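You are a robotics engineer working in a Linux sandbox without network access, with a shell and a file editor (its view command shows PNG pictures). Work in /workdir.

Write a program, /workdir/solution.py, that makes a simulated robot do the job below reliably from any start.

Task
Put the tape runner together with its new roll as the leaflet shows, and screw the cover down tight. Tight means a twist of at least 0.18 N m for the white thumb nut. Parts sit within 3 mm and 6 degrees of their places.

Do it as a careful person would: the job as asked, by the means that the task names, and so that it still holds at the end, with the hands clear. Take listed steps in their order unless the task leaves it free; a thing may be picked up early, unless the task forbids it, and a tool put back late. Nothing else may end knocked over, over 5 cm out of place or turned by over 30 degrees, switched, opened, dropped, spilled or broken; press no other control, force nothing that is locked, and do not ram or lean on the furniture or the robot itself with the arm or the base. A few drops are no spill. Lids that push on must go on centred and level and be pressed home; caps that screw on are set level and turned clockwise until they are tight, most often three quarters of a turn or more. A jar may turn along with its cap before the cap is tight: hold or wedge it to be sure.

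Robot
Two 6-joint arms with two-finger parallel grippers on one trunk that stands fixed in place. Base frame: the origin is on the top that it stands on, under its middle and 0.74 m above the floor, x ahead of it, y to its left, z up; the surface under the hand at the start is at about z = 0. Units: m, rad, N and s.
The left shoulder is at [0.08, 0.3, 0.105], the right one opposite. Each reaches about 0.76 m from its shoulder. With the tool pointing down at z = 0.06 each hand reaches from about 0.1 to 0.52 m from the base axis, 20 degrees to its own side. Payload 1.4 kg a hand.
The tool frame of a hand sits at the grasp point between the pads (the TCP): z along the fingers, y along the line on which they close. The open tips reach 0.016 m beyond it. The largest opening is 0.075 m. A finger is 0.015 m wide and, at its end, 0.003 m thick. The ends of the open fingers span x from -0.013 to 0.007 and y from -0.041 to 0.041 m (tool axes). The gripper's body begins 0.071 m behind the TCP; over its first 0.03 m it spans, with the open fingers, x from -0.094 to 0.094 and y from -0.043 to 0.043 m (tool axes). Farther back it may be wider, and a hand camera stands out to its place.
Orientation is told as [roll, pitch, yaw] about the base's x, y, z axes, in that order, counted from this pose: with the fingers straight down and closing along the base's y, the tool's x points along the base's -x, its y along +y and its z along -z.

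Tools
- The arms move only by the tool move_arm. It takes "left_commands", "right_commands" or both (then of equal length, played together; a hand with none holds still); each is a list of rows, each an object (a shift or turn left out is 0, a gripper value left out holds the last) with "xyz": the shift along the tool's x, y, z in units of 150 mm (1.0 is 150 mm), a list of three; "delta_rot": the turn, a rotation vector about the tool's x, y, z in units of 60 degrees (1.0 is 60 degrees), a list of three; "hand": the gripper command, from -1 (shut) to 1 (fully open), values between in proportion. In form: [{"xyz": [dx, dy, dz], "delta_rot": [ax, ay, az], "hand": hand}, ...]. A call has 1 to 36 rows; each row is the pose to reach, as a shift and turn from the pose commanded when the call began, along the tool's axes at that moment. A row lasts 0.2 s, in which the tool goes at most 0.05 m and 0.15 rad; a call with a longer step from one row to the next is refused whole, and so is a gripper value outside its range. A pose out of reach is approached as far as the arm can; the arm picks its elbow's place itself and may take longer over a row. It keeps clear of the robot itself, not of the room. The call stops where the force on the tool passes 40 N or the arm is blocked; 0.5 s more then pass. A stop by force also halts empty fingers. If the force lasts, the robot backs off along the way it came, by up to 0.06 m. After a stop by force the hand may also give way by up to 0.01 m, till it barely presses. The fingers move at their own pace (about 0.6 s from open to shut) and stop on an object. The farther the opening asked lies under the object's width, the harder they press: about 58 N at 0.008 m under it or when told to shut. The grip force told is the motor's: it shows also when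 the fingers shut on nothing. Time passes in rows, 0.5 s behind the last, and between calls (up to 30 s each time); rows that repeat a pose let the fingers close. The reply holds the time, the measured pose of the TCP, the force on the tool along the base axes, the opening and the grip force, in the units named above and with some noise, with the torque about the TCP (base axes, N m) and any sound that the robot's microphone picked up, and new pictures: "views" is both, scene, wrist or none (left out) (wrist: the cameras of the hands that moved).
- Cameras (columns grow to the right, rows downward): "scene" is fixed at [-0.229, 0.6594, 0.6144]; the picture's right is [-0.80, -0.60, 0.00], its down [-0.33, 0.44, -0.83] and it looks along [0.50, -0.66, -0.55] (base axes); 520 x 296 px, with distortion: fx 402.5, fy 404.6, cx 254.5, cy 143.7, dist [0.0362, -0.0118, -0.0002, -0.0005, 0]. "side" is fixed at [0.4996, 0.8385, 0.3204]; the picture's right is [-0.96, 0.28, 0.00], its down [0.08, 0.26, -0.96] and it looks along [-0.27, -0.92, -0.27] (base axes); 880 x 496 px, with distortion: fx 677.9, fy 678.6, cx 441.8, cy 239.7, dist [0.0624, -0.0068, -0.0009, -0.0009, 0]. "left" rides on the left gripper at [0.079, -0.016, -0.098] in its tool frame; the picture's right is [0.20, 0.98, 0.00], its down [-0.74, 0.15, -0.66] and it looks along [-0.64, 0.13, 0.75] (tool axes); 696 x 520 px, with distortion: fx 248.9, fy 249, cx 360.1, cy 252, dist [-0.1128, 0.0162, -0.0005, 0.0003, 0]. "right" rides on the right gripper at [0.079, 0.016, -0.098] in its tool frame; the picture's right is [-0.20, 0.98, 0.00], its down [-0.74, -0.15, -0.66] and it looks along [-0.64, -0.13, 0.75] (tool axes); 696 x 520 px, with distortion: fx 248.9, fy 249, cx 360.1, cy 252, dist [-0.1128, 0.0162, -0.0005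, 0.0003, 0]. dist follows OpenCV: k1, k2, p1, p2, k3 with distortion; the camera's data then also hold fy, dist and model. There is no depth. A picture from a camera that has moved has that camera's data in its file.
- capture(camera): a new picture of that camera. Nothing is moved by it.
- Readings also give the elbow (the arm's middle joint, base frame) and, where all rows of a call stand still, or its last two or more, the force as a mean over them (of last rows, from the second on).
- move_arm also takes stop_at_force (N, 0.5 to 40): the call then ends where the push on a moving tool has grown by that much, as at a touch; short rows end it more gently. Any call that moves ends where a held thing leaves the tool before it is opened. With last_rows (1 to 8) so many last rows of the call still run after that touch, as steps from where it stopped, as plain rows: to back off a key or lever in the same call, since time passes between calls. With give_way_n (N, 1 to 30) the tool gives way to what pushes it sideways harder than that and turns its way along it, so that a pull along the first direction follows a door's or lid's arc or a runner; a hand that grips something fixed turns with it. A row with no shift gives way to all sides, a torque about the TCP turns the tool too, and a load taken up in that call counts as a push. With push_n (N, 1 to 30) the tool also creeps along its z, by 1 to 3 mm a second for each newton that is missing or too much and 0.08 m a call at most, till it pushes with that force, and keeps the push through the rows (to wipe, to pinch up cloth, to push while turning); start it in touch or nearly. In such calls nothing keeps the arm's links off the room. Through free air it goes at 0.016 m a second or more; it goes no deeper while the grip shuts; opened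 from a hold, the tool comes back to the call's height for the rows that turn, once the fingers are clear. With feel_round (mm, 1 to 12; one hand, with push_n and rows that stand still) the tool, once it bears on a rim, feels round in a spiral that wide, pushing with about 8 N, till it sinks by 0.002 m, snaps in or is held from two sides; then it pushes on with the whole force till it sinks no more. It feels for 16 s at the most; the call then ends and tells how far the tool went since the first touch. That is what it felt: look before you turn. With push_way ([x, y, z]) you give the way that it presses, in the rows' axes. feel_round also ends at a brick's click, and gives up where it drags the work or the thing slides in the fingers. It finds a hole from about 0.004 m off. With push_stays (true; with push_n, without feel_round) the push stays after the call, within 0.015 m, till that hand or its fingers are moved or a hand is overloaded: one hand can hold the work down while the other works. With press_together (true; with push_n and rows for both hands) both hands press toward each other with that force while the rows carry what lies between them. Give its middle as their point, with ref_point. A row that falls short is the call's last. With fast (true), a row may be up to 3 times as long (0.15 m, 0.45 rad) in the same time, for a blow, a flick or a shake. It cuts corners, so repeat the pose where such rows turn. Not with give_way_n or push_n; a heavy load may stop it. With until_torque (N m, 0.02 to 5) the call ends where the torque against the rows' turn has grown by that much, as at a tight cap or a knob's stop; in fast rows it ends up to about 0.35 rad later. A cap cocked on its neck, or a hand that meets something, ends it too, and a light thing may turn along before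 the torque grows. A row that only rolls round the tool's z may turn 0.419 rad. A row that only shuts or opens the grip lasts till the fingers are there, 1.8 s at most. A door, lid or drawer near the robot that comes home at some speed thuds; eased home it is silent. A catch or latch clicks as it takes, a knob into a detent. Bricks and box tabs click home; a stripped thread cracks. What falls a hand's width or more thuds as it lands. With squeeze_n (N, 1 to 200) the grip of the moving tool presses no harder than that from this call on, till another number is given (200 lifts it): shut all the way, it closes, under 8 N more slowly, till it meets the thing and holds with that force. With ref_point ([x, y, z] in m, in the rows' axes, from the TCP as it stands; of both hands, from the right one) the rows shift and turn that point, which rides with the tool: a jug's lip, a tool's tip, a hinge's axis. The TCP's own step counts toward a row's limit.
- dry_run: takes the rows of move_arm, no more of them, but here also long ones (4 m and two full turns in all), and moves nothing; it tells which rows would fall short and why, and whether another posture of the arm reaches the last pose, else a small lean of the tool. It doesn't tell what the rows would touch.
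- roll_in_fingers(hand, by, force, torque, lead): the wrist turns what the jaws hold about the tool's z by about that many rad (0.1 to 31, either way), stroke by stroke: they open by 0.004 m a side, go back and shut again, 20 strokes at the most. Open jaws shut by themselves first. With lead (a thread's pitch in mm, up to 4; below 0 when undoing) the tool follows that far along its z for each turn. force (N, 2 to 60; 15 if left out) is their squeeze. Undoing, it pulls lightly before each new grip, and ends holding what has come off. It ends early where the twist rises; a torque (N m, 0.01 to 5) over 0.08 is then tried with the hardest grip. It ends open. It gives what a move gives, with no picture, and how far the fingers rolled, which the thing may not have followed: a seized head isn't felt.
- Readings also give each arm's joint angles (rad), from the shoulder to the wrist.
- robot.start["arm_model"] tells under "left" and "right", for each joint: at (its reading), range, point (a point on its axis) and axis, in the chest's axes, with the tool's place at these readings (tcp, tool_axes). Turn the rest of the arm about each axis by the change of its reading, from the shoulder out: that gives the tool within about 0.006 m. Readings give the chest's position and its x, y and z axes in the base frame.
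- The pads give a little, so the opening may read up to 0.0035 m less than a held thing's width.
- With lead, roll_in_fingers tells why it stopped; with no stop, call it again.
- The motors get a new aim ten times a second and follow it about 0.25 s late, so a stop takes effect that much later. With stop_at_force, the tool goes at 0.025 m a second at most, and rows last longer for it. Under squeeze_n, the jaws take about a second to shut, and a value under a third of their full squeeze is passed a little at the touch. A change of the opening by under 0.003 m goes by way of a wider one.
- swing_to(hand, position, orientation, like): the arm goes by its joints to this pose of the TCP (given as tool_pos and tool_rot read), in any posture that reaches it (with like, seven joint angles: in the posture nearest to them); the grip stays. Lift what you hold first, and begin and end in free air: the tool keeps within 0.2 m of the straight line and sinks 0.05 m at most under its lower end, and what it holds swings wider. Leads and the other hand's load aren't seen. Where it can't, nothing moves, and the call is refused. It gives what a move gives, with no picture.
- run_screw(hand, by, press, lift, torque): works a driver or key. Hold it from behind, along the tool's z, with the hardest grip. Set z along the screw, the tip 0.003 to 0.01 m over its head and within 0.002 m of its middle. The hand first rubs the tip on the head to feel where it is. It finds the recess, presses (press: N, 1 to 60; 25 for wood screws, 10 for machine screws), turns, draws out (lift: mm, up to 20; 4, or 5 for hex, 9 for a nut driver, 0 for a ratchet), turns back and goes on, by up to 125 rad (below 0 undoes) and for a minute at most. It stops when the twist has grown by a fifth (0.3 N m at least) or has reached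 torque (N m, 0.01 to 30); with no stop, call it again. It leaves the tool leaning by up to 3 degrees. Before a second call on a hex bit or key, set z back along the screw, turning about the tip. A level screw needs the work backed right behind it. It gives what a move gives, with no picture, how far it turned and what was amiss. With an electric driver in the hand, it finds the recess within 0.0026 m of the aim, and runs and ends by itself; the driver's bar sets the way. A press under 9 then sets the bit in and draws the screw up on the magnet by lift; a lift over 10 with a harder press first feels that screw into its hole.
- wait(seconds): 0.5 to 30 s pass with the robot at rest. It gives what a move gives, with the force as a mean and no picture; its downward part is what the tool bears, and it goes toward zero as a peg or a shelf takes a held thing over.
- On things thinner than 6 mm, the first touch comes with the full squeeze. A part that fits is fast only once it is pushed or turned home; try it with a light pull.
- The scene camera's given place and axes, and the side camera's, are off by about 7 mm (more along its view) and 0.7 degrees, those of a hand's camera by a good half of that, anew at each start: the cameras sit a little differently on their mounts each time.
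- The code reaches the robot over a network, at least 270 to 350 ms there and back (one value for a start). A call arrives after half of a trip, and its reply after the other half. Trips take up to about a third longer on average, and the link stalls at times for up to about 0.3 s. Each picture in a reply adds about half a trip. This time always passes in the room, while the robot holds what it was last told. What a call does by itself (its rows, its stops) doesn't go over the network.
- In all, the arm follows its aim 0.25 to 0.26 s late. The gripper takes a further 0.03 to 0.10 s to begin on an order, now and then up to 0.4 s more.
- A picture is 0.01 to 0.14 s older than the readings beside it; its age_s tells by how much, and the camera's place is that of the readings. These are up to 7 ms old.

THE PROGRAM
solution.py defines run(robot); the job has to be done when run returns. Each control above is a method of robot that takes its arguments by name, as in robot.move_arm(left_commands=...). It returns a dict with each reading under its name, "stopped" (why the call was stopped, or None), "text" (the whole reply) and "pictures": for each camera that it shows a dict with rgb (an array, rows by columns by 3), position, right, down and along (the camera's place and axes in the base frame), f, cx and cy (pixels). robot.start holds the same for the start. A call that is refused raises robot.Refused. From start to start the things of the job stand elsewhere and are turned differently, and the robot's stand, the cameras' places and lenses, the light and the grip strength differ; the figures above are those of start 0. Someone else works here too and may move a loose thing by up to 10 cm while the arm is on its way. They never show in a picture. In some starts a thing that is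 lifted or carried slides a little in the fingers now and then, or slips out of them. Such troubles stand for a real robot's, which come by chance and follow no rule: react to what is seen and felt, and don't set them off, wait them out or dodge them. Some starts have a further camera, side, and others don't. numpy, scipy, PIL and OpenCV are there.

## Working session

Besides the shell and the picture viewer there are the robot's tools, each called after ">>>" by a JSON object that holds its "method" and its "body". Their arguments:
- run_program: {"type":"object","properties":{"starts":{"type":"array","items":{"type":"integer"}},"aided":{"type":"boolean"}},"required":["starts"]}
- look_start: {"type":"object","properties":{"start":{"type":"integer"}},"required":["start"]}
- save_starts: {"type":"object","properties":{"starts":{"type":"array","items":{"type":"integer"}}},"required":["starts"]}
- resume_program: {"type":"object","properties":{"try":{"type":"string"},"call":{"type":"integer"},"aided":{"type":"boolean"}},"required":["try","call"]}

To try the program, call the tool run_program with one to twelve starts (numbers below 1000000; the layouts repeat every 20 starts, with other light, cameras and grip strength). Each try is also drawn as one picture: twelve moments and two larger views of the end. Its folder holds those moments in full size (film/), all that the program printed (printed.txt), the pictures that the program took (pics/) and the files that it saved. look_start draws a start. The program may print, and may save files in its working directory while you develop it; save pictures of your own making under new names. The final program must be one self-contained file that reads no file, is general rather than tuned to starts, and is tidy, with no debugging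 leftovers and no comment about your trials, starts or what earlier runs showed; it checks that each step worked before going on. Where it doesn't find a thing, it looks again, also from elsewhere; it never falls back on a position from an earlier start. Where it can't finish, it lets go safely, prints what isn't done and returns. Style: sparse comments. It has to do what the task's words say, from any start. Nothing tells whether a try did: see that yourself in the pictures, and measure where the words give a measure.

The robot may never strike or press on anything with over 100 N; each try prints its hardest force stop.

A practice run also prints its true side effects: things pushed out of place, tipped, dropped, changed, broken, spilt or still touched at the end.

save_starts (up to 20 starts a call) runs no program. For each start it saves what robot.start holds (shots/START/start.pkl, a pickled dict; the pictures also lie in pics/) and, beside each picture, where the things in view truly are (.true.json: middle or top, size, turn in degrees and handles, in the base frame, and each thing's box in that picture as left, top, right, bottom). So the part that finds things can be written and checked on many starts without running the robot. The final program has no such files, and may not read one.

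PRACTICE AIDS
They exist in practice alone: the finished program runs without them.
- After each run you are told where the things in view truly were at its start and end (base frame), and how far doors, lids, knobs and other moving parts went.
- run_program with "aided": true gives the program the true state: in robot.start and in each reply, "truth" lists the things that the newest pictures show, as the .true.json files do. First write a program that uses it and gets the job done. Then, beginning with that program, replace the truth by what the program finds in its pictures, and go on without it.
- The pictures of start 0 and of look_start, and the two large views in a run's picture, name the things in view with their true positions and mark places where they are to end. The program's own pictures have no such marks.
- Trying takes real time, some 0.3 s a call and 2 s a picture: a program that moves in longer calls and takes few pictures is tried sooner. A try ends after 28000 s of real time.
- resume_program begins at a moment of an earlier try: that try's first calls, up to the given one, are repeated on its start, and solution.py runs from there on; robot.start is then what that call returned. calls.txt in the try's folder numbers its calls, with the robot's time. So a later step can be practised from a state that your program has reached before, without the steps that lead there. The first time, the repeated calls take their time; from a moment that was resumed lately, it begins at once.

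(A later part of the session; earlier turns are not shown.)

```bash
cd /workdir; cat src/f_world.py
```

```text
# ---------------------------------------------------------------- the scene

BOARD = 8 * MM
CELL = 2.5 * MM
GROUND = np.stack(np.meshgrid(np.arange(0.04, 0.68, CELL), np.arange(-0.56, 0.68, CELL), indexing="ij"), -1)
LEAFLET = Solid(prism([(172, -270), (172, 270), (380, -270), (380, 270)], 0).tolist()
                + box((362, 380), (-270, 270), (265,)).tolist())
WALL = Solid(box((-500, 400), (-900, -640), (0, 500)))
COLUMNS = [Solid(prism(ring(62, (30, 0), 12), 0, 600))] + [
    Solid(corners) for y in (-300, 300)
    for corners in (prism(ring(42, (62, y), 12), 0, 130), box((22, 98), (y - 102, y + 102), (0, 22)))]
FREE = np.all([column.depth(np.insert(GROUND, 2, 0.01, 2)) > 4 * MM for column in COLUMNS], 0)
FIT_FLOOR = doubt(0.12 * MM, 0.15 * DEG)


def stencil(mark, yaw, slant):
    """Positive where a mark, seen at a slant, covers its mid plane, and negative round that."""
    mark = mark @ rot(UP * yaw).T
    outline = (mark[:, :2] + np.outer(mark[:, 2] - mark[:, 2].mean(), slant)) / CELL
    half = int(np.abs(outline).max()) + 6
    corners = cv2.convexHull(np.round((outline[:, ::-1] + half) * 16).astype(np.int32))
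    inside = cv2.fillConvexPoly(np.zeros((2 * half + 1,) * 2, np.float32), corners, 1, shift=4)
    band = cv2.dilate(inside, cv2.getStructuringElement(cv2.MORPH_ELLIPSE, (9, 9))) - inside
    return inside / inside.sum() - band / band.sum()


class Scene:
    """What is known of the hands and the things, kept up from the hands' pictures."""

    def __init__(self, robot):
        self.robot, self.filter = robot, Filter()
        self.board = Thing("board", project_board(), self.filter)
        self.hands = [Hand(robot, side, self.board) for side in ("left", "right")]
        self.things = [Thing(name, shape, self.filter) for name, shape in (
            ("cover", runner_cover()), ("case", runner_case()),
            ("large wheel", wheel(32, 12, 64, blue, leaving(blue))),
            ("small wheel", wheel(18, 8, 48, yellow, yellow_edge)),
            ("tape roll", tape_roll()), ("spool", tube(15, 8.6, 15, red, leaving(red), 10)),
            ("guide roller", tube(7, 3.6, 20, green, green_edge, 15)),
            ("nose roller", tube(9, 3.6, 20, black, dark_edge, 15)), ("thumb nut", thumb_nut()))]
        self.cover, self.case, self.nut = self.things[0], self.things[1], self.things[-1]

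    def fixtures(self):
        return [(self.board.pose, LEAFLET), (self.board.pose, WALL)] + [(np.eye(4), column) for column in COLUMNS]

    def overhang(self, X):
        """How far points lie outside the board's outline."""
        return (np.abs(apply(inv(self.board.pose), X)[..., :2]) - self.board.shape.mark[0, :2]).max(-1)

    def blockers(self, hand, but=None, pose=None):
        """What may hide a thing from a hand's camera, as (pose in the camera's frame, solid, margin)."""
        pose = hand.pose if pose is None else pose
        solids = [(T, solid, 1.2 * MM) for T, solid in hand.solids(pose)]
        for other in self.hands:
            if other is not hand:
                solids += [(T, solid, 8 * MM) for T, solid in other.solids() + [(other.pose, CAMERA)]]
        for thing in self.things:
            if thing.known and thing is not but and not (but and thing.rides(but)):
                inside = thing is self.case and but is not self.board
                T = pose @ thing.local if thing is hand.load else thing.pose
                solids += [(T, solid, 0.7 * MM) for solid in thing.shape.solids[2 * inside:]]
        if but is not None and but is not self.board and but.known and self.overhang(but.middle) > 0:
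            solids += [(T, solid, 0) for T, solid in self.board.solids()]
        back = inv(pose @ hand.mount)
        return [(back @ T, solid, margin) for T, solid, margin in solids]

    def tracer(self, hand, view, thing, pose=None):
        """Gives a thing's edges in sight for a pose in the camera's frame, with all that rides on it."""
        blockers, back = self.blockers(hand, thing, pose), inv((hand.pose if pose is None else pose) @ hand.mount)
        riders = [other for other in self.things if other.rides(thing)]
        if thing is self.cover and riders:
            riders = self.case.solids()[2:3] + self.nut.solids() * (self.nut in riders)
        else:
            riders = [placed for other in riders for placed in other.solids()]
        riders = [(inv(thing.pose) @ T, solid, 0.7 * MM) for T, solid in riders]
        alike = self.case.shape.solids[:2] if thing is self.cover and self.case.known else []

        def trace(T):
            case = T @ self.case.local if self.case.parent is thing else back @ self.case.pose
            return trace_shape(view, T, thing.shape, blockers + [(T @ X, *rest) for X, *rest in riders],
                               [(case, solid, 1.5 * MM) for solid in alike])

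        return trace

    def fit(self, hand, view, thing, T, covariance):
        return Fit(view, inv(hand.pose @ hand.mount) @ T, covariance + FIT_FLOOR,
                   self.tracer(hand, view, thing), thing.shape.noise)

    def relation(self, hand, thing):
        return thing.jacobian() - carry(inv(hand.pose) @ thing.pose) @ hand.jacobian()

    def measure(self, hand, view, thing, slack=0.0):
        return self.fit(hand, view, thing, thing.pose, self.filter.project(self.relation(hand, thing)) + slack)

    def accept(self, hand, thing, fit):
        self.filter.fuse(self.relation(hand, thing), fit.info, fit.pull, FIT_FLOOR)
        foot = self.case if self.case.parent is thing else thing
        if thing.parent is None and not thing.resting and not self.on_case(foot):
            thing.resting = self.rest(foot)
        # How a thing leans is not to be told from afar.
        thing.stale &= (thing.fallen or not thing.resting) and norm(fit.T[:3, 3]) > 0.17 + thing.shape.radius

    def on_case(self, thing, place=None):
        place = apply(inv(self.case.pose), thing.middle if place is None else place) * [1, 1, 0] + 2 * MM * UP
        return thing is not self.case and self.case.known and self.case.shape.solids[0].depth(place) < 0

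    def in_cover(self, thing, T):
        """The cover's dark mouth can pass for a roller."""
        place = apply(inv(self.cover.pose) @ T, thing.shape.middle)
        return thing.shape.reversible and self.cover.known and self.cover.shape.solids[0].depth(place) < 5 * MM

    def neighbour(self, thing, place):
        """How far a place is from the nearest other thing that is not in a hand."""
        return min([solid.depth(apply(inv(T), place)) for other in self.things
                    if other.known and other is not thing and not other.rides(thing) and other.parent not in self.hands
                    for T, solid in other.solids()], default=1)

    def propped(self, thing, T):
        """Whether a thing at T could lean on the board's edge or on a neighbour."""
        place, reach = apply(T, thing.shape.middle), thing.shape.radius + 6 * MM
        over = self.overhang(apply(T, thing.shape.corners))
        return over.min() < 6 * MM and over.max() > -6 * MM or self.neighbour(thing, place) < reach

    def rest(self, thing):
        """Takes in, and tells, whether a thing is flat on the ground or has only its lowest corner there."""
        T, J, shape = thing.pose, thing.jacobian(), thing.shape
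        R, posture = T[:3, :3], min((0, shape.side, np.pi), key=lambda angle: abs(angle - tilt(T)))
        lean, error = R[:2] @ J[3:], rotvec(between(R[:, 2], UP * np.cos(posture)))[:2]
        if posture == shape.side:
            lean, error = (unit(cross(R[:, 2], UP)) @ R @ J[3:])[None], np.array([tilt(T) - posture])
        corners = apply(T, shape.corners)
        over = self.overhang(corners)
        floors = [0.0] * int(over.max() > -5 * MM) + [BOARD] * int(over.min() < 5 * MM)

        def rise(point):
            return (R[2] @ carry(shift(*point))[:3] @ J)[None]

        most = 2.5 * np.sqrt(np.trace(self.filter.project(lean))) + norm(error)
        low = corners[:, 2].argmin()
        sinks = np.subtract(floors, corners[low, 2])
        if len(floors) == 2 and np.abs(sinks).max() < 2.7 * np.sqrt(self.filter.project(rise(shape.middle))[0, 0]):
            return False
        if len(floors) == 1 or most < 0.4 * BOARD / shape.radius:
            height = ((shape.middle - shape.corners) @ [np.sin(posture), 0, np.cos(posture)]).max() - thing.middle[2]
            sink = min(np.add(floors, height), key=abs)
            if self.filter.assume(np.vstack([lean, rise(shape.middle)]), np.r_[error, sink],
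                                  np.r_[np.full(len(error), 0.15 * DEG), 0.2 * MM], 16):
                return True
        self.filter.assume(rise(shape.corners[low]), np.array([min(sinks, key=abs)]), np.array([0.7 * MM]), 9)
        return False

    def ground_colours(self, hand, view, height):
        """The picture laid out on a level plane, and where it shows that plane."""
        X = np.dstack([GROUND, np.full(GROUND.shape[:2], height)])
        seen = apply(inv(hand.pose @ hand.mount), X)
        shown = FREE & view.shows(seen) & (norm(seen, axis=2) < 0.5)
        shown[shown] = ~hidden(seen[shown], self.blockers(hand)[:6])
        if self.board.known:
            local = apply(inv(self.board.pose), X)
            shown &= (local[..., 0] < 0.19) | (np.abs(local[..., 1]) > 0.27)
        return view.colours(view.pixels(seen)), shown

    def candidates(self, hand, view, thing, floor):
        """Poses on a floor at which a picture has the thing's mark."""
        shape, eye = thing.shape, (hand.pose @ hand.mount)[:3, 3]
        height = shape.mark[:, 2].mean() + floor
        colours, shown = self.ground_colours(hand, view, height)
        tint = shape.tint(colours)
        if any(other.rides(thing) for other in self.things):
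            on_board = self.overhang(np.dstack([GROUND, 0 * tint])) < -0.012
            tint = np.maximum(tint, 0.8 * on_board * (1 - wood(colours)))
        tint = ((tint - 0.5 * (not shape.round)) * shown).astype(np.float32)
        if shape.round:
            scores = cv2.filter2D(tint, -1, stencil(shape.mark, 0, (0, 0))) * shown
        else:
            scores = cv2.blur(tint, (25, 25))
        for other in self.things:
            if other.known and other is not thing and other.shape.round == shape.round and other.parent is None:
                scores[norm(GROUND - other.middle[:2], axis=2) < max(other.shape.radius * 0.7, 0.015)] = 0
        found = []
        while len(found) < 4 and scores.max() > 0.08:
            place = GROUND[np.unravel_index(scores.argmax(), scores.shape)]
            near = norm(GROUND - place, axis=2) < 1.5 * shape.radius
            scores[near] = 0
            if shape.round:
                found.append(shift(*place, floor))
                continue
            slant, matches = (place - eye[:2]) / (eye[2] - height), []
            for yaw in np.arange(36) * 10 * DEG:
                match = cv2.filter2D(tint, -1, stencil(shape.mark, yaw, slant)) * near
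                place = GROUND[np.unravel_index(match.argmax(), match.shape)]
                matches.append((match.max(), yaw, frame(rot(UP * yaw), np.r_[place, floor])))
            best = max(matches, key=first)
            flipped = max((m for m in matches if np.cos(m[1] - best[1]) < 0), key=first)
            found += [best[2], flipped[2]]
        return found

    def postures(self, hand, view, thing, T, thorough):
        """The best fit of a thing near T: upright, overturned or, where something may prop it, leaning."""
        shape, middle, best = thing.shape, shift(*thing.shape.middle), None
        guesses = [(0, 0, [0.015, 0.015, 0.02 if shape.round else 0.08])]
        if shape.round and thing.fallen or shape.reversible and shape.radius < 0.02:
            guesses += [(shape.side / DEG, azimuth, [0.03, 0.2, 0.02])
                        for azimuth in range(0, 180 if shape.reversible else 360, 30)]
            guesses += [(180, 0, [0.04, 0.04, 0.02])] * (not shape.reversible)
        if self.propped(thing, T):
            free = [0.15, 0.15, 0.02] if shape.round else [0.06, 0.06, 0.08]
            guesses.insert(1, (0, 0, free))
            for k, lean in enumerate((22, 45, 72) if shape.round else ()):
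                guesses += [(lean, azimuth + 30 * k, free) for azimuth in range(0, 360, 60)]
        for lean, azimuth, turn in guesses:
            guess = T @ middle @ frame(rot(UP * azimuth * DEG) @ rot([lean * DEG, 0, 0])) @ inv(middle)
            fit = self.fit(hand, view, thing, guess, doubt(6 * MM, turn, inv(middle)))
            fit.merit = fit.score * fit.quality * (1 - 0.004 * fit.surprise) * (1 - 0.06 * (turn[0] > 0.05))
            # From below the nut shows the edges of its top side, and its collar besides.
            fit.merit *= fit.groups / shape.groups * (1.2 if thing is self.nut and lean == 180 else 1)
            if best is None or fit.merit > best.merit:
                best = fit
            if best.quality < 0.15 or best.quality > 0.85 and not thorough and turn[0] > 0.05:
                break
        return best

    def detect(self, hand, view, thing, places=None, thorough=False):
        """Seeks a thing afresh in a picture."""
        if places is None:
            places = self.candidates(hand, view, thing, thing.pose[2, 3] if self.case.parent is thing else BOARD / 2)
            places += [T for floor in (0.025, 0.044) if thing.fallen for T in self.candidates(hand, view, thing, floor)
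                       if self.on_case(thing, apply(T, thing.shape.middle))]
        fits = [self.postures(hand, view, thing, T, thorough or thing.fallen) for T in places]
        camera = hand.pose @ hand.mount
        thing.glimpses += [(f.merit, camera @ f.T) for f in fits if f.quality > 0.3]
        fits = [f for f in fits if f.quality > 0.65 and f.merit > 0.35 and f.share > 0.45 and f.surprise < 30
                and f.groups == thing.shape.groups and not self.in_cover(thing, camera @ f.T)]
        if not fits:
            return False
        best = max(fits, key=lambda fit: fit.merit)
        T = camera @ best.T
        if thing.shape.reversible and T[:3, 2] @ (UP + 0.3 * thing.pose[:3, 2]) < 0:
            T = T @ thing.shape.flip
        if thing.shape.round:
            T[:3, :3] = between(thing.pose[:3, 2], T[:3, 2]) @ thing.pose[:3, :3]
        turn = 0.2 if self.propped(thing, T) or tilt(T) > 45 * DEG else 0.03
        thing.put(None, T, spread(10 * MM, [turn, turn, 0.02 if thing.shape.round else 0.1]))
        fit, thing.stale = self.fit(hand, view, thing, T, doubt(0.3 * MM, 0.01)), True
        if fit.count:
            self.accept(hand, thing, fit)
        return True

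    def slack(self, thing):
        """The covariance of a slip in the fingers, or of a push across the table."""
        T, shape = thing.pose, thing.shape
        if thing.parent in self.hands:
            return doubt([4 * MM, 0, 4 * MM], [0, 0.12, 0.02], shift(*-PINCH) @ thing.local)
        turn = 0.12 if shape.round else 0.06
        if not thing.resting and self.propped(thing, T):
            return doubt(4 * MM, [turn, turn, 0.06 * (not shape.round)], shift(*-shape.middle))
        yaw = turn * (not shape.round or tilt(T) > 45 * DEG)
        return doubt([4 * MM, 4 * MM, 0], [0, 0, yaw], shift(*-thing.middle) @ T)

    def track(self, hand, view, thing, wanted):
        """Measures a known thing in a picture. Returns whether the picture shows it."""
        fit = self.measure(hand, view, thing)
        least = 0.03 if thing is self.board else 0.5 if not wanted else 0.2 if thing.shape.round else 0.1
        if fit.count < 15 or fit.share < least:
            return False
        good = fit.quality > (0.45 if thing.parent in self.hands or fit.surprise < 6 else 0.6) and fit.surprise < 25
        if thing is not self.board and not (good and fit.quality > 0.8 and fit.surprise < 12):
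            slack = self.slack(thing)
            loose = self.measure(hand, view, thing, slack)
            if loose.quality > max(0.6, fit.quality + 0.1 * good) and loose.share > (0.2 if wanted else 0.8):
                thing.loosen(slack)
                fit, good = loose, True
        if good:
            self.accept(hand, thing, fit)
        elif thing is not self.board and thing.parent is None and fit.share > 0.75:
            if wanted or fit.quality < 0.25:
                good = self.detect(hand, view, thing)
                thing.known = good or fit.quality > 0.25
        return good

    def study(self, hand, view, wanted=(), seek=False):
        """Takes in a picture and returns the things that it shows."""
        seen = set()
        self.track(hand, view, self.board, False)
        for thing in sorted(self.things, key=lambda thing: thing in wanted):
            if thing is self.case and thing.parent is self.cover:
                continue
            if thing.known:
                shown = self.track(hand, view, thing, thing in wanted)
            else:
                shown = (seek or thing in wanted) and self.detect(hand, view, thing)
            if shown:
                seen.add(thing)
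        return seen

    def picture(self, hand):
        return View(self.robot.capture(camera=hand.side)["pictures"][hand.side])

    def look(self, hand, *wanted):
        """Takes a picture and tells whether it shows all the wanted things."""
        return self.study(hand, self.picture(hand), wanted) >= set(wanted)

    def find_board(self, shots):
        votes = np.zeros(GROUND.shape[:2], np.float32)
        for hand, reply, view in shots:
            hand.read(reply)
            colours, shown = self.ground_colours(hand, view, BOARD)
            votes += (wood(colours) - 0.3) * shown
        size = tuple(int(2 * half / CELL) for half in self.board.shape.mark[0, 1::-1])
        scores = cv2.blur(np.clip(votes, -0.5, 0.5), size, borderType=cv2.BORDER_CONSTANT)
        if scores.max() > 0.1:
            place = GROUND[np.unravel_index(scores.argmax(), scores.shape)]
            self.board.put(None, shift(*place), spread([0.012, 0.012, 1e-5], [1e-5, 1e-5, 2 * DEG]))
            self.board.resting = True
        return self.board.known
```

```bash
cd /workdir; cat src/g_plan.py
```

```text
# ---------------------------------------------------------------- planning

HOVER, MARGIN = 0.04, 1.8 * MM


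class Obstacles:
    def __init__(self, solids):
        self.solids = [solid for _, solid in solids]
        self.backs = [inv(T) for T, _ in solids]
        corners = [apply(T, solid.corners) for T, solid in solids]
        self.low = np.array([c.min(0) for c in corners]) - 0.025
        self.high = np.array([c.max(0) for c in corners]) + 0.025

    def gap(self, X):
        """The least distance of points from the table and the solids, up to 25 mm."""
        gap = min(X[:, 2].min(), 0.025)
        for i in np.flatnonzero(((self.low < X.max(0)) & (self.high > X.min(0))).all(1)):
            near = X[X[:, 2] < self.high[i, 2]]
            near = near[((near > self.low[i]) & (near < self.high[i])).all(1)]
            if len(near):
                gap = min(gap, self.solids[i].depth(apply(self.backs[i], near)).min())
        return gap


def grasp(shape, yaw, pitch, back=0.0):
    """The tool's pose in a thing's frame. From below, it takes the thing by its foot."""
    point = shape.grip if abs(pitch) < 130 * DEG else apply(shape.flip, shape.grip)
    return frame(tool_axes(yaw, pitch), point) @ shift(*-PINCH) @ shift(z=-back)


def spun(T, yaw, about):
    return shift(*about) @ frame(rot(UP * yaw)) @ shift(*-about) @ T


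def lifted(T, height):
    return shift(z=height) @ T


def slant(G):
    """The angle between a grasp and the held thing's axis."""
    return np.arccos(np.clip(-G[2, 2], -1, 1))


def gape(shape):
    return min(shape.width + 0.016, OPEN)


class Planner(Scene):
    def __init__(self, robot):
        super().__init__(robot)
        self.reserved, self.margin = [], MARGIN

    def obstacles(self, hand, *ignored, others=True):
        solids = self.fixtures() + self.board.solids()
        for thing in self.things:
            if thing.known and thing not in ignored and thing is not hand.load and not thing.rides(hand):
                solids += thing.solids()
        for other in self.hands:
            if others and other is not hand:
                solids += other.solids() + [(other.pose, CAMERA)]
        return Obstacles(solids)

    def cloud(self, hand, opening=None):
        cloud = hand_cloud(max(hand.opening, opening or 0))
        return np.vstack([cloud, apply(hand.load.local, hand.load.shape.cloud)]) if hand.load else cloud

    def crossings(self, hand, up, over):
        """Ways from one raised pose to another: direct, drawn in toward the shoulder, or clear of the trunk."""
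        direct = hand.arc(up, over)
        yield direct
        for pull, T in product((0.05, 0.1), (direct[len(direct) // 2], over, up)):
            for way in (unit((hand.arm.waist - T[:3, 3]) * [1, 1, 0]), np.array([1, 0, 0])):
                via = shift(*way * pull) @ T
                if hand.reaches(via):
                    yield hand.arc(up, via) + hand.arc(via, over)

    def route(self, hand, goal, opening=None):
        """Up, across and down, as low as is clear."""
        obstacles, cloud = self.obstacles(hand), self.cloud(hand, opening)
        start, best = hand.pose, (1.5 * MM, None)
        for height in np.arange(min(start[2, 3], goal[2, 3]), 0.22, 0.008):
            up, over = hand.raised(start, height), hand.raised(goal, height)
            if up is None or over is None:
                break
            ends = min(obstacles.gap(apply(T, cloud)) for T in (up, over))
            for across in self.crossings(hand, up, over) if ends > best[0] + MM / 2 else []:
                if min(hand.headroom(hand.joints(T)[0]) for T in across) < -3 * MM:
                    continue
                checked = [T for a, b in zip([up] + across, across) for T in straight(a, b, 0.015)]
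                gap = min([ends] + [obstacles.gap(apply(T, cloud)) for T in checked])
                if gap > best[0] + MM / 2:
                    rise = [] if up is start else straight(start, up, 0.015) + [up]
                    sink = [] if over is goal else [over] + straight(over, goal)
                    best = gap, rise + across + sink
                if gap > min(0.013, ends - MM) or height < 0.1:
                    break
            if best[0] > 0.013:
                break
        return best[1]

    def strain(self, hand, *poses):
        """How awkward it is for an arm to be at these poses. Plans keep a margin for the grasp to come."""
        worst, margin = 0.0, hand.load is None
        for T in poses:
            q, slack = hand.joints(T)
            room = slack > 0.04 + 0.04 * margin and hand.headroom(q)
            if room <= 4 * MM * margin:
                return np.inf
            worst = max(worst, 0.06 / slack + 0.1 * q[5] ** 2 + 0.5 * np.cos(q[4]) ** 2 + np.exp(-room / 0.012))
        return worst + sum(4 * np.exp(-(min(distance(T, end) for T in poses) / 0.025) ** 2) for end in hand.balked)

    def access(self, hand, obstacles, cloud, T, rise):
        """The cost of bringing the fingers to T and of rising from there."""
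        cost = self.strain(hand, T, lifted(T, rise), T @ shift(z=-HOVER))
        for pose in (T, T @ shift(z=-0.015), T @ shift(z=-0.03)):
            if cost < np.inf:
                gap = obstacles.gap(apply(pose, cloud))
                cost += np.inf if gap < (-0.5 * MM if hand.load else self.margin) else 0.5 * MM / max(gap, 0.3 * MM)
        return cost

    def pitches(self, thing):
        """The leans of the tool against a thing's axis that are worth a try, in degrees."""
        if tilt(thing.pose) < 12 * DEG:
            return (0, -8, -16, -24, -32, 8, 16, 24, 32)
        pitches = np.array([56, 44, 32, 20, 10, 0, -8, -16, -24, -32, -42, -52, -62, -70, -90, -103, -109, -116])
        return pitches + np.sign(pitches) * max(tilt(thing.pose) / DEG - 90, 0)

    def pickups(self, hand, thing):
        """Ways to take hold of a thing, as (cost, grasp), one for each that is held alike."""
        shape, T = thing.shape, thing.pose
        obstacles, cloud = self.obstacles(hand, thing, others=False), hand_cloud(gape(shape))
        own = Obstacles([(lifted(pose, 1), solid) for pose, solid in thing.solids()])
        yaws = np.arange(24) * 15 * DEG
        if thing is self.cover:
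            yaws = yaws[::12]
        elif shape.round:
            yaws = yaws + heading(T[2, :2])
        found = {}
        for pitch in self.pitches(thing):
            for k, yaw in enumerate(yaws):
                for back in (0, 2 * MM, 4 * MM):
                    G = grasp(shape, yaw, pitch * DEG, back)
                    if abs((T @ G)[2, 1]) > 0.4 or self.strain(hand, T @ G) == np.inf:
                        break
                    cost = self.access(hand, obstacles, cloud, T @ G, 0.025)
                    if (cost < np.inf and own.gap(apply(lifted(T @ G, 1), cloud)) > self.margin
                            and obstacles.gap(apply(T @ G @ shift(z=-HOVER), cloud)) > 3 * MM):
                        cost += abs(pitch) / 30 + back / (5 * MM) + abs((T @ G)[2, 1])
                        key = (pitch, back) if shape.round else (pitch, k)
                        found[key] = min(found.get(key, (np.inf,)), (cost, G), key=first)
                        if not shape.round:
                            break
        return sorted(found.values(), key=first)

    def placing(self, hand, thing, G, targets, rise, bound=np.inf):
        """The best (cost, pose) to which a thing so held can be brought.

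        The targets are (cost, function from the grasp to a pose or None), cheapest first.
        """
        obstacles = self.obstacles(hand, thing, others=False)
        cloud, best = hand_cloud(min(thing.shape.width + 0.01, OPEN)), (bound, None)
        for extra, target in targets:
            aim = target(G) if extra < best[0] else None
            if aim is None:
                continue
            spins = range(24 if thing.shape.round and tilt(aim) < 70 * DEG else 1)
            poses = [spun(aim, k * 15 * DEG, apply(aim, thing.shape.middle)) for k in spins]
            for least, T in sorted(((self.strain(hand, T @ G, lifted(T @ G, rise)), T) for T in poses), key=first):
                if extra + least >= best[0]:
                    break
                best = min(best, (extra + self.access(hand, obstacles, cloud, T @ G, rise), T), key=first)
        return best

    def transfer(self, thing, targets, rise):
        """The best (cost, hand, grasp, pose) to bring a thing to one of the targets."""
        best = (np.inf, None, None, None)
        for hand in self.hands:
            way = 2 * min(norm(hand.pose[:3, 3] - thing.middle), 0.2)
            for cost, G in self.pickups(hand, thing):
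                more, T = self.placing(hand, thing, G, targets, rise, best[0] - cost - way)
                if T is not None:
                    best = (cost + way + more, hand, G, T)
        return best

    def loose(self, but=None):
        return [thing for thing in self.things if thing.known and thing.parent is None and thing is not but]

    def spacing(self, thing, T, others):
        """How far a thing at T would be from each of the others, seen from above."""
        outline = cv2.convexHull(apply(T, thing.shape.corners)[:, :2].astype(np.float32))
        return [-max(cv2.pointPolygonTest(outline, point, True) for point in points) for points in others]

    def outline(self, thing, T):
        """Points round a thing at T, and one in its middle, seen from above."""
        hull = cv2.convexHull(apply(T, thing.shape.corners)[:, :2].astype(np.float32))[:, 0]
        points = np.vstack([np.linspace(a, b, int(norm(b - a) / 0.015) + 1, False)
                            for a, b in zip(hull, np.roll(hull, -1, 0))])
        return np.vstack([points[::1 + len(points) // 30], points.mean(0)]).tolist()

    def laid(self, thing, R, place):
        """The pose of a thing turned by R whose middle is over that place, or None on an edge."""
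        T = frame(R, np.r_[place, 0] - R @ thing.shape.middle)
        corners = apply(T, thing.shape.corners)
        over, local = self.overhang(corners), apply(inv(self.board.pose), corners)
        if local[:, 0].max() > 0.12 or over.min() < 0.015 and over.max() > -0.008:
            return None
        return lifted(T, BOARD * (over.max() < 0) - corners[:, 2].min())

    def reach(self, points):
        return cdist(np.reshape(points, (-1, 3))[:, :2], [hand.arm.waist[:2] for hand in self.hands])

    def siting(self, T):
        """How ill the case would lie for the work on it."""
        pins = apply(T, np.array(list(PINS.values())) * MM)
        reach = self.reach(pins)
        if self.overhang(pins).max() > -0.012 or self.overhang(pins[0]) > -0.025 or tilt(T) > 1.5 * DEG:
            return np.inf
        return (4 * ramp(reach[0].min(), 0.37, 0.45) + 2 * ramp(reach.max(0), 0.42, 0.54).sum()
                + 4 * ramp(pins[:, 0].min(), 0.22, 0.14))

    def sites(self):
        """Places for the case, as (cost, pose, things in the way), the best first."""
        others, found = self.loose(self.case), []
        outlines = [self.outline(thing, thing.pose) for thing in others]
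        for yaw, x, y in product(np.arange(18) * 20 * DEG, np.arange(0.22, 0.4, 0.015), np.arange(-0.12, 0.15, 0.02)):
            T = self.laid(self.case, rot(UP * yaw), (x, y))
            if T is not None and self.siting(T) < 1.2:
                gaps = np.array(self.spacing(self.case, T, outlines))
                cost = self.siting(T) + 0.4 * (1 - T[:3, 0] @ self.cover.pose[:3, 0])
                cost += np.where(gaps < 0.012, 4, np.exp(-gaps / 0.025)).sum()
                found.append((cost, T, [thing for thing, gap in zip(others, gaps) if gap < 0.012]))
        return sorted(found, key=first)

    def stood(self, thing, place, G):
        """The pose in which to let go of a round thing so that it ends up standing."""
        pitch = np.arctan2(G[2, 0], -G[2, 2])
        lean = np.clip(pitch, -36 * DEG, 24 * DEG) - pitch
        return self.laid(thing, rot(G[:3, 1] * lean), place) if abs(lean) < thing.shape.steady else None

    def sided(self, thing, place, yaw, G):
        """The pose in which to let go of an overturned thing so that it lies on its side, pointing along yaw."""
        pitch, side = np.arctan2(G[2, 0], -G[2, 2]), thing.shape.side
        lean = np.clip(pitch - np.sign(pitch) * side, -40 * DEG, 40 * DEG) - pitch
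        if abs(pitch) < 40 * DEG or abs(lean) > side + 15 * DEG:
            return None
        R = rot(G[:3, 1] * lean)
        return self.laid(thing, rot(UP * (yaw - heading(R[:, 2]))) @ R, place)

    def spots(self, thing, ways=()):
        """Targets at which to put a thing down clear of the others, handy for these (hand, grasp) if any are."""
        turns = [(0, np.eye(3))]
        if not thing.shape.round:
            turns = [(0.4 * (1 - np.cos(a)), rot(UP * (heading(self.case.pose[:, 0]) + a)))
                     for a in np.arange(12) * 30 * DEG]
        outlines, places = [self.outline(other, other.pose) for other in self.loose(thing)] + self.reserved, []
        for (cost, R), x, y in product(turns, np.arange(0.16, 0.46, 0.025), np.arange(-0.3, 0.45, 0.025)):
            T, reach = self.laid(thing, R, (x, y)), self.reach((x, y, 0))
            gaps = np.array(self.spacing(thing, T, outlines) if T is not None else [0])
            if (gaps > 0.018).all():
                cost += 2 * np.exp(-gaps / 0.03).sum() + 2 * ramp(reach.min(), 0.36, 0.46)
                cost += 2 * ramp(reach.min(), 0.26, 0.16) + ramp(x, 0.22, 0.14) + norm(thing.middle[:2] - (x, y))
                cost += sum(2 * np.exp(-(norm(old - (x, y)) / 0.04) ** 2) for old in thing.laid_at)
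                places.append((cost, T, (x, y)))
        handy = [p for p in places if any(self.strain(hand, p[1] @ G, lifted(p[1] @ G, HOVER)) < 2 for hand, G in ways)]
        places = sorted(handy or places, key=first)
        if not thing.shape.round:
            return [(cost, lambda G, T=T: T) for cost, T, _ in places]
        places = places[:6] + places[6::max(2, len(places) // 16)]
        targets = [(cost, partial(self.stood, thing, place)) for cost, _, place in places]
        # What lies on its side can be stood up only when it lies across an arm's reach.
        for (cost, _, place), turn in product(places, (-90 * DEG, 90 * DEG)):
            waist = self.hands[self.reach((*place, 0)).argmin()].arm.waist
            targets.append((cost + 6, partial(self.sided, thing, place, heading(place - waist[:2]) + turn)))
        return sorted(targets, key=first)

    def share(self, hand, thing, T):
        """How much of a thing's outline a hand at T would see."""
        return self.tracer(hand, hand.lens, thing, T)(inv(T @ hand.mount) @ thing.pose)[1]

    def viewpoint(self, thing, tried):
        """The best (hand, pose, line of sight) from which a free hand sees a thing."""
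        point, options = thing.middle, []
        for hand in self.hands:
            radial = heading(point - hand.arm.waist)
            for turn, pitch, farther, ahead, aside in product(
                    (0, 35, -35, 70, -70, 105, -105), (0, -15, -30, -45), (0, 0.04, 0.09),
                    (0.25, 0.45), (0, 0.6, -0.6)) if not hand.load else ():
                R = tool_axes(radial + turn * DEG, pitch * DEG)
                way = R @ unit([-ahead, aside, 1])
                T = frame(R, point - (0.125 + thing.shape.radius + farther) * way - R @ hand.mount[:3, 3])
                cost = np.arccos(-way[2]) / 0.5 + farther / 0.06 + abs(aside) / 2
                cost += 2 * norm(T[:3, 3] - hand.pose[:3, 3])
                cost += sum(3 * np.exp(-(norm(way - old) / 0.35) ** 2) for old in tried)
                options.append((cost, hand, T, way))
        obstacles = {hand: self.obstacles(hand, others=False) for hand in self.hands}
        best = (np.inf, None, None, None)
        for cost, hand, T, way in sorted(options, key=first):
            if cost < best[0]:
                cost += self.strain(hand, T)
            if cost < best[0] and obstacles[hand].gap(apply(T, self.cloud(hand))) > 0.014:
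                best = min(best, (cost + 6 * (1 - self.share(hand, thing, T)), hand, T, way), key=first)
        return best[1:]
```

```bash
cd /workdir; cat src/h_skills.py
```

```text
# ---------------------------------------------------------------- handling

# Poses to look round from: x, y, yaw, pitch. The first three are clear of the shelves wherever the board is.
LOOKOUTS = [(0.29, 0.1, -45, -5), (0.2, 0.29, -10, 0), (0.25, 0.42, 25, -5), (0.36, 0.12, -30, -15),
            (0.38, 0.27, 0, -5)]


class Handler(Planner):
    surveys = 0

    def other(self, hand):
        return self.hands[hand is self.hands[0]]

    def move(self, hand, poses, opening=None, **options):
        if not hand.follow(poses, opening, **options):
            raise Setback(f"the {hand.side} hand was stopped: {hand.stopped}")
        if hand.load and hand.opening < hand.load.shape.width - 4.5 * MM:
            raise Setback(f"the {hand.load.name} has slipped out")

    def glide(self, hand, goal, step=0.012, **options):
        self.move(hand, straight(hand.pose, goal, step), **options)

    def drive(self, hand, goal, opening=None):
        if opening and opening < hand.opening - 0.01:
            hand.grip(opening)
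        way = self.route(hand, goal, opening) if hand.joints(goal)[1] > 0 else None
        if way is None:
            hand.balked.append(goal)
            raise Setback(f"no clear way for the {hand.side} hand")
        self.move(hand, way, opening)

    def park(self, hand):
        if distance(hand.pose, hand.lookout(*PARK)) > 0.02:
            self.drive(hand, hand.lookout(*PARK))

    def travel(self, hand, goal, opening=None):
        self.park(self.other(hand))
        self.drive(hand, goal, opening)

    def survey(self):
        """Finds the board and the things, from high enough to touch nothing."""
        shots = []
        for hand in self.hands:
            start = View(self.robot.start["pictures"][hand.side])
            hand.calibrate(start)
            for pose in LOOKOUTS[:1 + 2 * self.surveys] + [PARK]:
                self.move(hand, hand.arc(hand.pose, hand.lookout(*pose)), rest=2)
                shots.append((hand, hand.reply, self.picture(hand)))
            shots.insert(-1, (hand, self.robot.start, start))
        self.surveys = 1
        if not self.find_board(shots):
            raise Setback("the board is not to be found")
        for hand, reply, view in shots:
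            hand.read(reply)
            self.study(hand, view, seek=True)

    def search(self, thing):
        """Looks all over the table, and then closely at what was most like the thing."""
        thing.known, thing.fallen, thing.glimpses = False, True, []
        for place, hand in product(LOOKOUTS[::-1], self.hands):
            if not thing.known and not hand.load and hand.reaches(hand.lookout(*place)):
                self.travel(hand, hand.lookout(*place), OPEN)
                self.study(hand, self.picture(hand), seek=True)
        visited = []
        for _, T in sorted(thing.glimpses, key=first, reverse=True):
            if not thing.known and len(visited) < 3 and all(norm(T[:3, 3] - old) > 0.05 for old in visited):
                visited.append(T[:3, 3])
                thing.local = shift(*T[:2, 3], BOARD / 2)
                self.inspect(thing)

    def examine(self, hand, thing):
        """Looks at a loose thing closely, with an open mind on how it leans."""
        view = self.picture(hand)
        seen = thing in self.study(hand, view, [thing])
        if seen and thing.shape.round and (thing.fallen or not thing.resting and not self.on_case(thing)):
            self.detect(hand, view, thing, [shift(*thing.middle - thing.shape.middle)], thorough=True)
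        thing.stale = not seen
        return seen

    def inspect(self, thing):
        """Looks from a few sides at where a thing was last, unless it is known well."""
        tried = []
        while thing.local[:3, 3].any() and len(tried) < 3 and (thing.stale or not thing.known):
            hand, pose, way = self.viewpoint(thing, tried)
            if hand is None:
                break
            tried.append(way)
            self.travel(hand, pose)
            self.examine(hand, thing)

    def locate(self, thing):
        """Makes sure of where a thing is, looking all over the table if it has gone."""
        self.inspect(thing)
        if thing.stale or not thing.known:
            self.search(thing)
            if not thing.known:
                raise Setback(f"the {thing.name} is not to be found")
            self.inspect(thing)
            thing.stale = False

    def plan(self, thing, targets, rise):
        """The best transfer, taking either end of a lying tube for its foot."""
        best = self.transfer(thing, targets(), rise)
        if thing.shape.reversible and tilt(thing.pose) > 60 * DEG:
            thing.flip()
            other = self.transfer(thing, targets(), rise)
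            if other[0] < best[0]:
                return other
            thing.flip()
        return best

    def take(self, thing, targets, rise=0.02):
        """Picks up a thing so that it can go to one of the targets. Returns whether there was a way."""
        for _ in range(4):
            self.locate(thing)
            _, hand, G, _ = self.plan(thing, targets, rise)
            if hand is None:
                return False
            expected = thing.pose @ G
            self.travel(hand, expected @ shift(z=-HOVER), gape(thing.shape))
            if self.examine(hand, thing) and distance(expected, thing.pose @ G) < 8 * MM:
                self.pick(hand, thing, G)
                return True
        raise Setback(f"the {thing.name} is not where it seemed")

    def pick(self, hand, thing, G):
        for back in (0.018, 0):
            self.glide(hand, thing.pose @ G @ shift(z=-back))
            expected = thing.pose @ G
            thing.stale = not self.look(hand, thing)
            if thing.stale or distance(expected, thing.pose @ G) > 6 * MM:
                raise Setback(f"the {thing.name} is not between the fingers")
        if not hand.settle(thing.pose @ G, 1.2 * MM, 2) or distance(hand.pose, thing.pose @ G) > 5 * MM:
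            raise Setback(f"the {hand.side} hand does not get to the {thing.name}")
        hand.grip(0)
        if abs(hand.opening - thing.shape.width + 1.5 * MM) > 3 * MM:
            hand.grip(gape(thing.shape))
            thing.stale = True
            raise Setback(f"the {thing.name} is not gripped squarely")
        self.hold(hand, thing)

    def hold(self, hand, thing):
        """Takes in that the pads have centred and squared what they hold."""
        thing.attach(hand)
        hand.load, thing.fallen = thing, False
        thing.loosen(doubt([0.6 * MM, 3 * MM, 0.4 * MM], [0.06, 0.015, 0.06], shift(*-PINCH) @ thing.local))
        across, grip = thing.local[1, :3], thing.shape.grip
        axes = np.eye(3)[::2] if thing is self.cover else [UP]
        J = np.array([np.r_[across, cross(grip, across)]] + [np.r_[0, 0, 0, cross(a, across)] for a in axes])
        error = -np.r_[apply(thing.local, grip)[1], np.dot(axes, across)]
        self.filter.assume(J @ self.filter.select(thing.slots), error, np.r_[0.25 * MM, [0.01] * len(axes)])

    def holding(self, hand, T):
        """The hand's pose at which its load is at T."""
        return T @ inv(hand.load.local)

    def release(self, hand, covariance):
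        thing, hand.load = hand.load, None
        thing.attach(None)
        thing.loosen(covariance)
        thing.stale = True
        hand.grip(min(thing.shape.width + 0.01, OPEN))

    def withdraw(self, hand):
        for length in np.array([1, 0.75, 0.5, 0.25]) * HOVER:
            if hand.reaches(hand.pose @ shift(z=-length)):
                return self.glide(hand, hand.pose @ shift(z=-length))

    def put_down(self, hand, targets):
        """Puts what a hand holds at one of the targets. Returns whether there was a way."""
        thing = hand.load
        _, T = self.placing(hand, thing, inv(thing.local), targets, 0.02)
        if T is None:
            return False
        self.travel(hand, self.holding(hand, lifted(T, 0.012)))
        self.look(hand, thing)
        self.glide(hand, self.holding(hand, lifted(T, -MM)), 0.004, rest=2)
        self.release(hand, doubt(2 * MM, 0.04))
        thing.laid_at.append(thing.middle[:2])
        thing.fallen = tilt(T) > 20 * DEG
        if thing.shape.round and 3 * DEG < tilt(T) < 70 * DEG:
            thing.put(None, self.laid(thing, np.eye(3), thing.middle[:2]), spread(3 * MM, 0.05))
        self.withdraw(hand)
        self.examine(hand, thing)
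        return True

    def let_go(self, hand):
        """Lowers what a hand holds until it touches, and opens."""
        height = apply(hand.load.pose, hand.load.shape.corners)[:, 2].min()
        hand.slide(lifted(hand.pose, -height), 0.004, stop_at_force=8)
        self.release(hand, doubt(0.01, 0.1))
        self.withdraw(hand)

    def recover(self, hand):
        """Takes stock of a hand's grip after a setback and lifts it out of harm's way."""
        thing = hand.load
        if hand.stopped and "left the tool" not in hand.stopped:
            hand.back_off()
        if thing:
            hand.grip(0)
        if thing and hand.opening < thing.shape.width - 4.5 * MM:
            print(f"The {thing.name} has slipped out.")
            self.release(hand, doubt(0.01, 0.1))
            thing.put(None, lifted(thing.pose, BOARD - thing.pose[2, 3]), spread(0.01, 0.1))
            thing.known, thing.fallen = False, True
        for height in (0.1, 0.085, 0.07):
            up = hand.raised(hand.pose, height)
            if up is not None:
                return hand.slide(up, 0.008)
```

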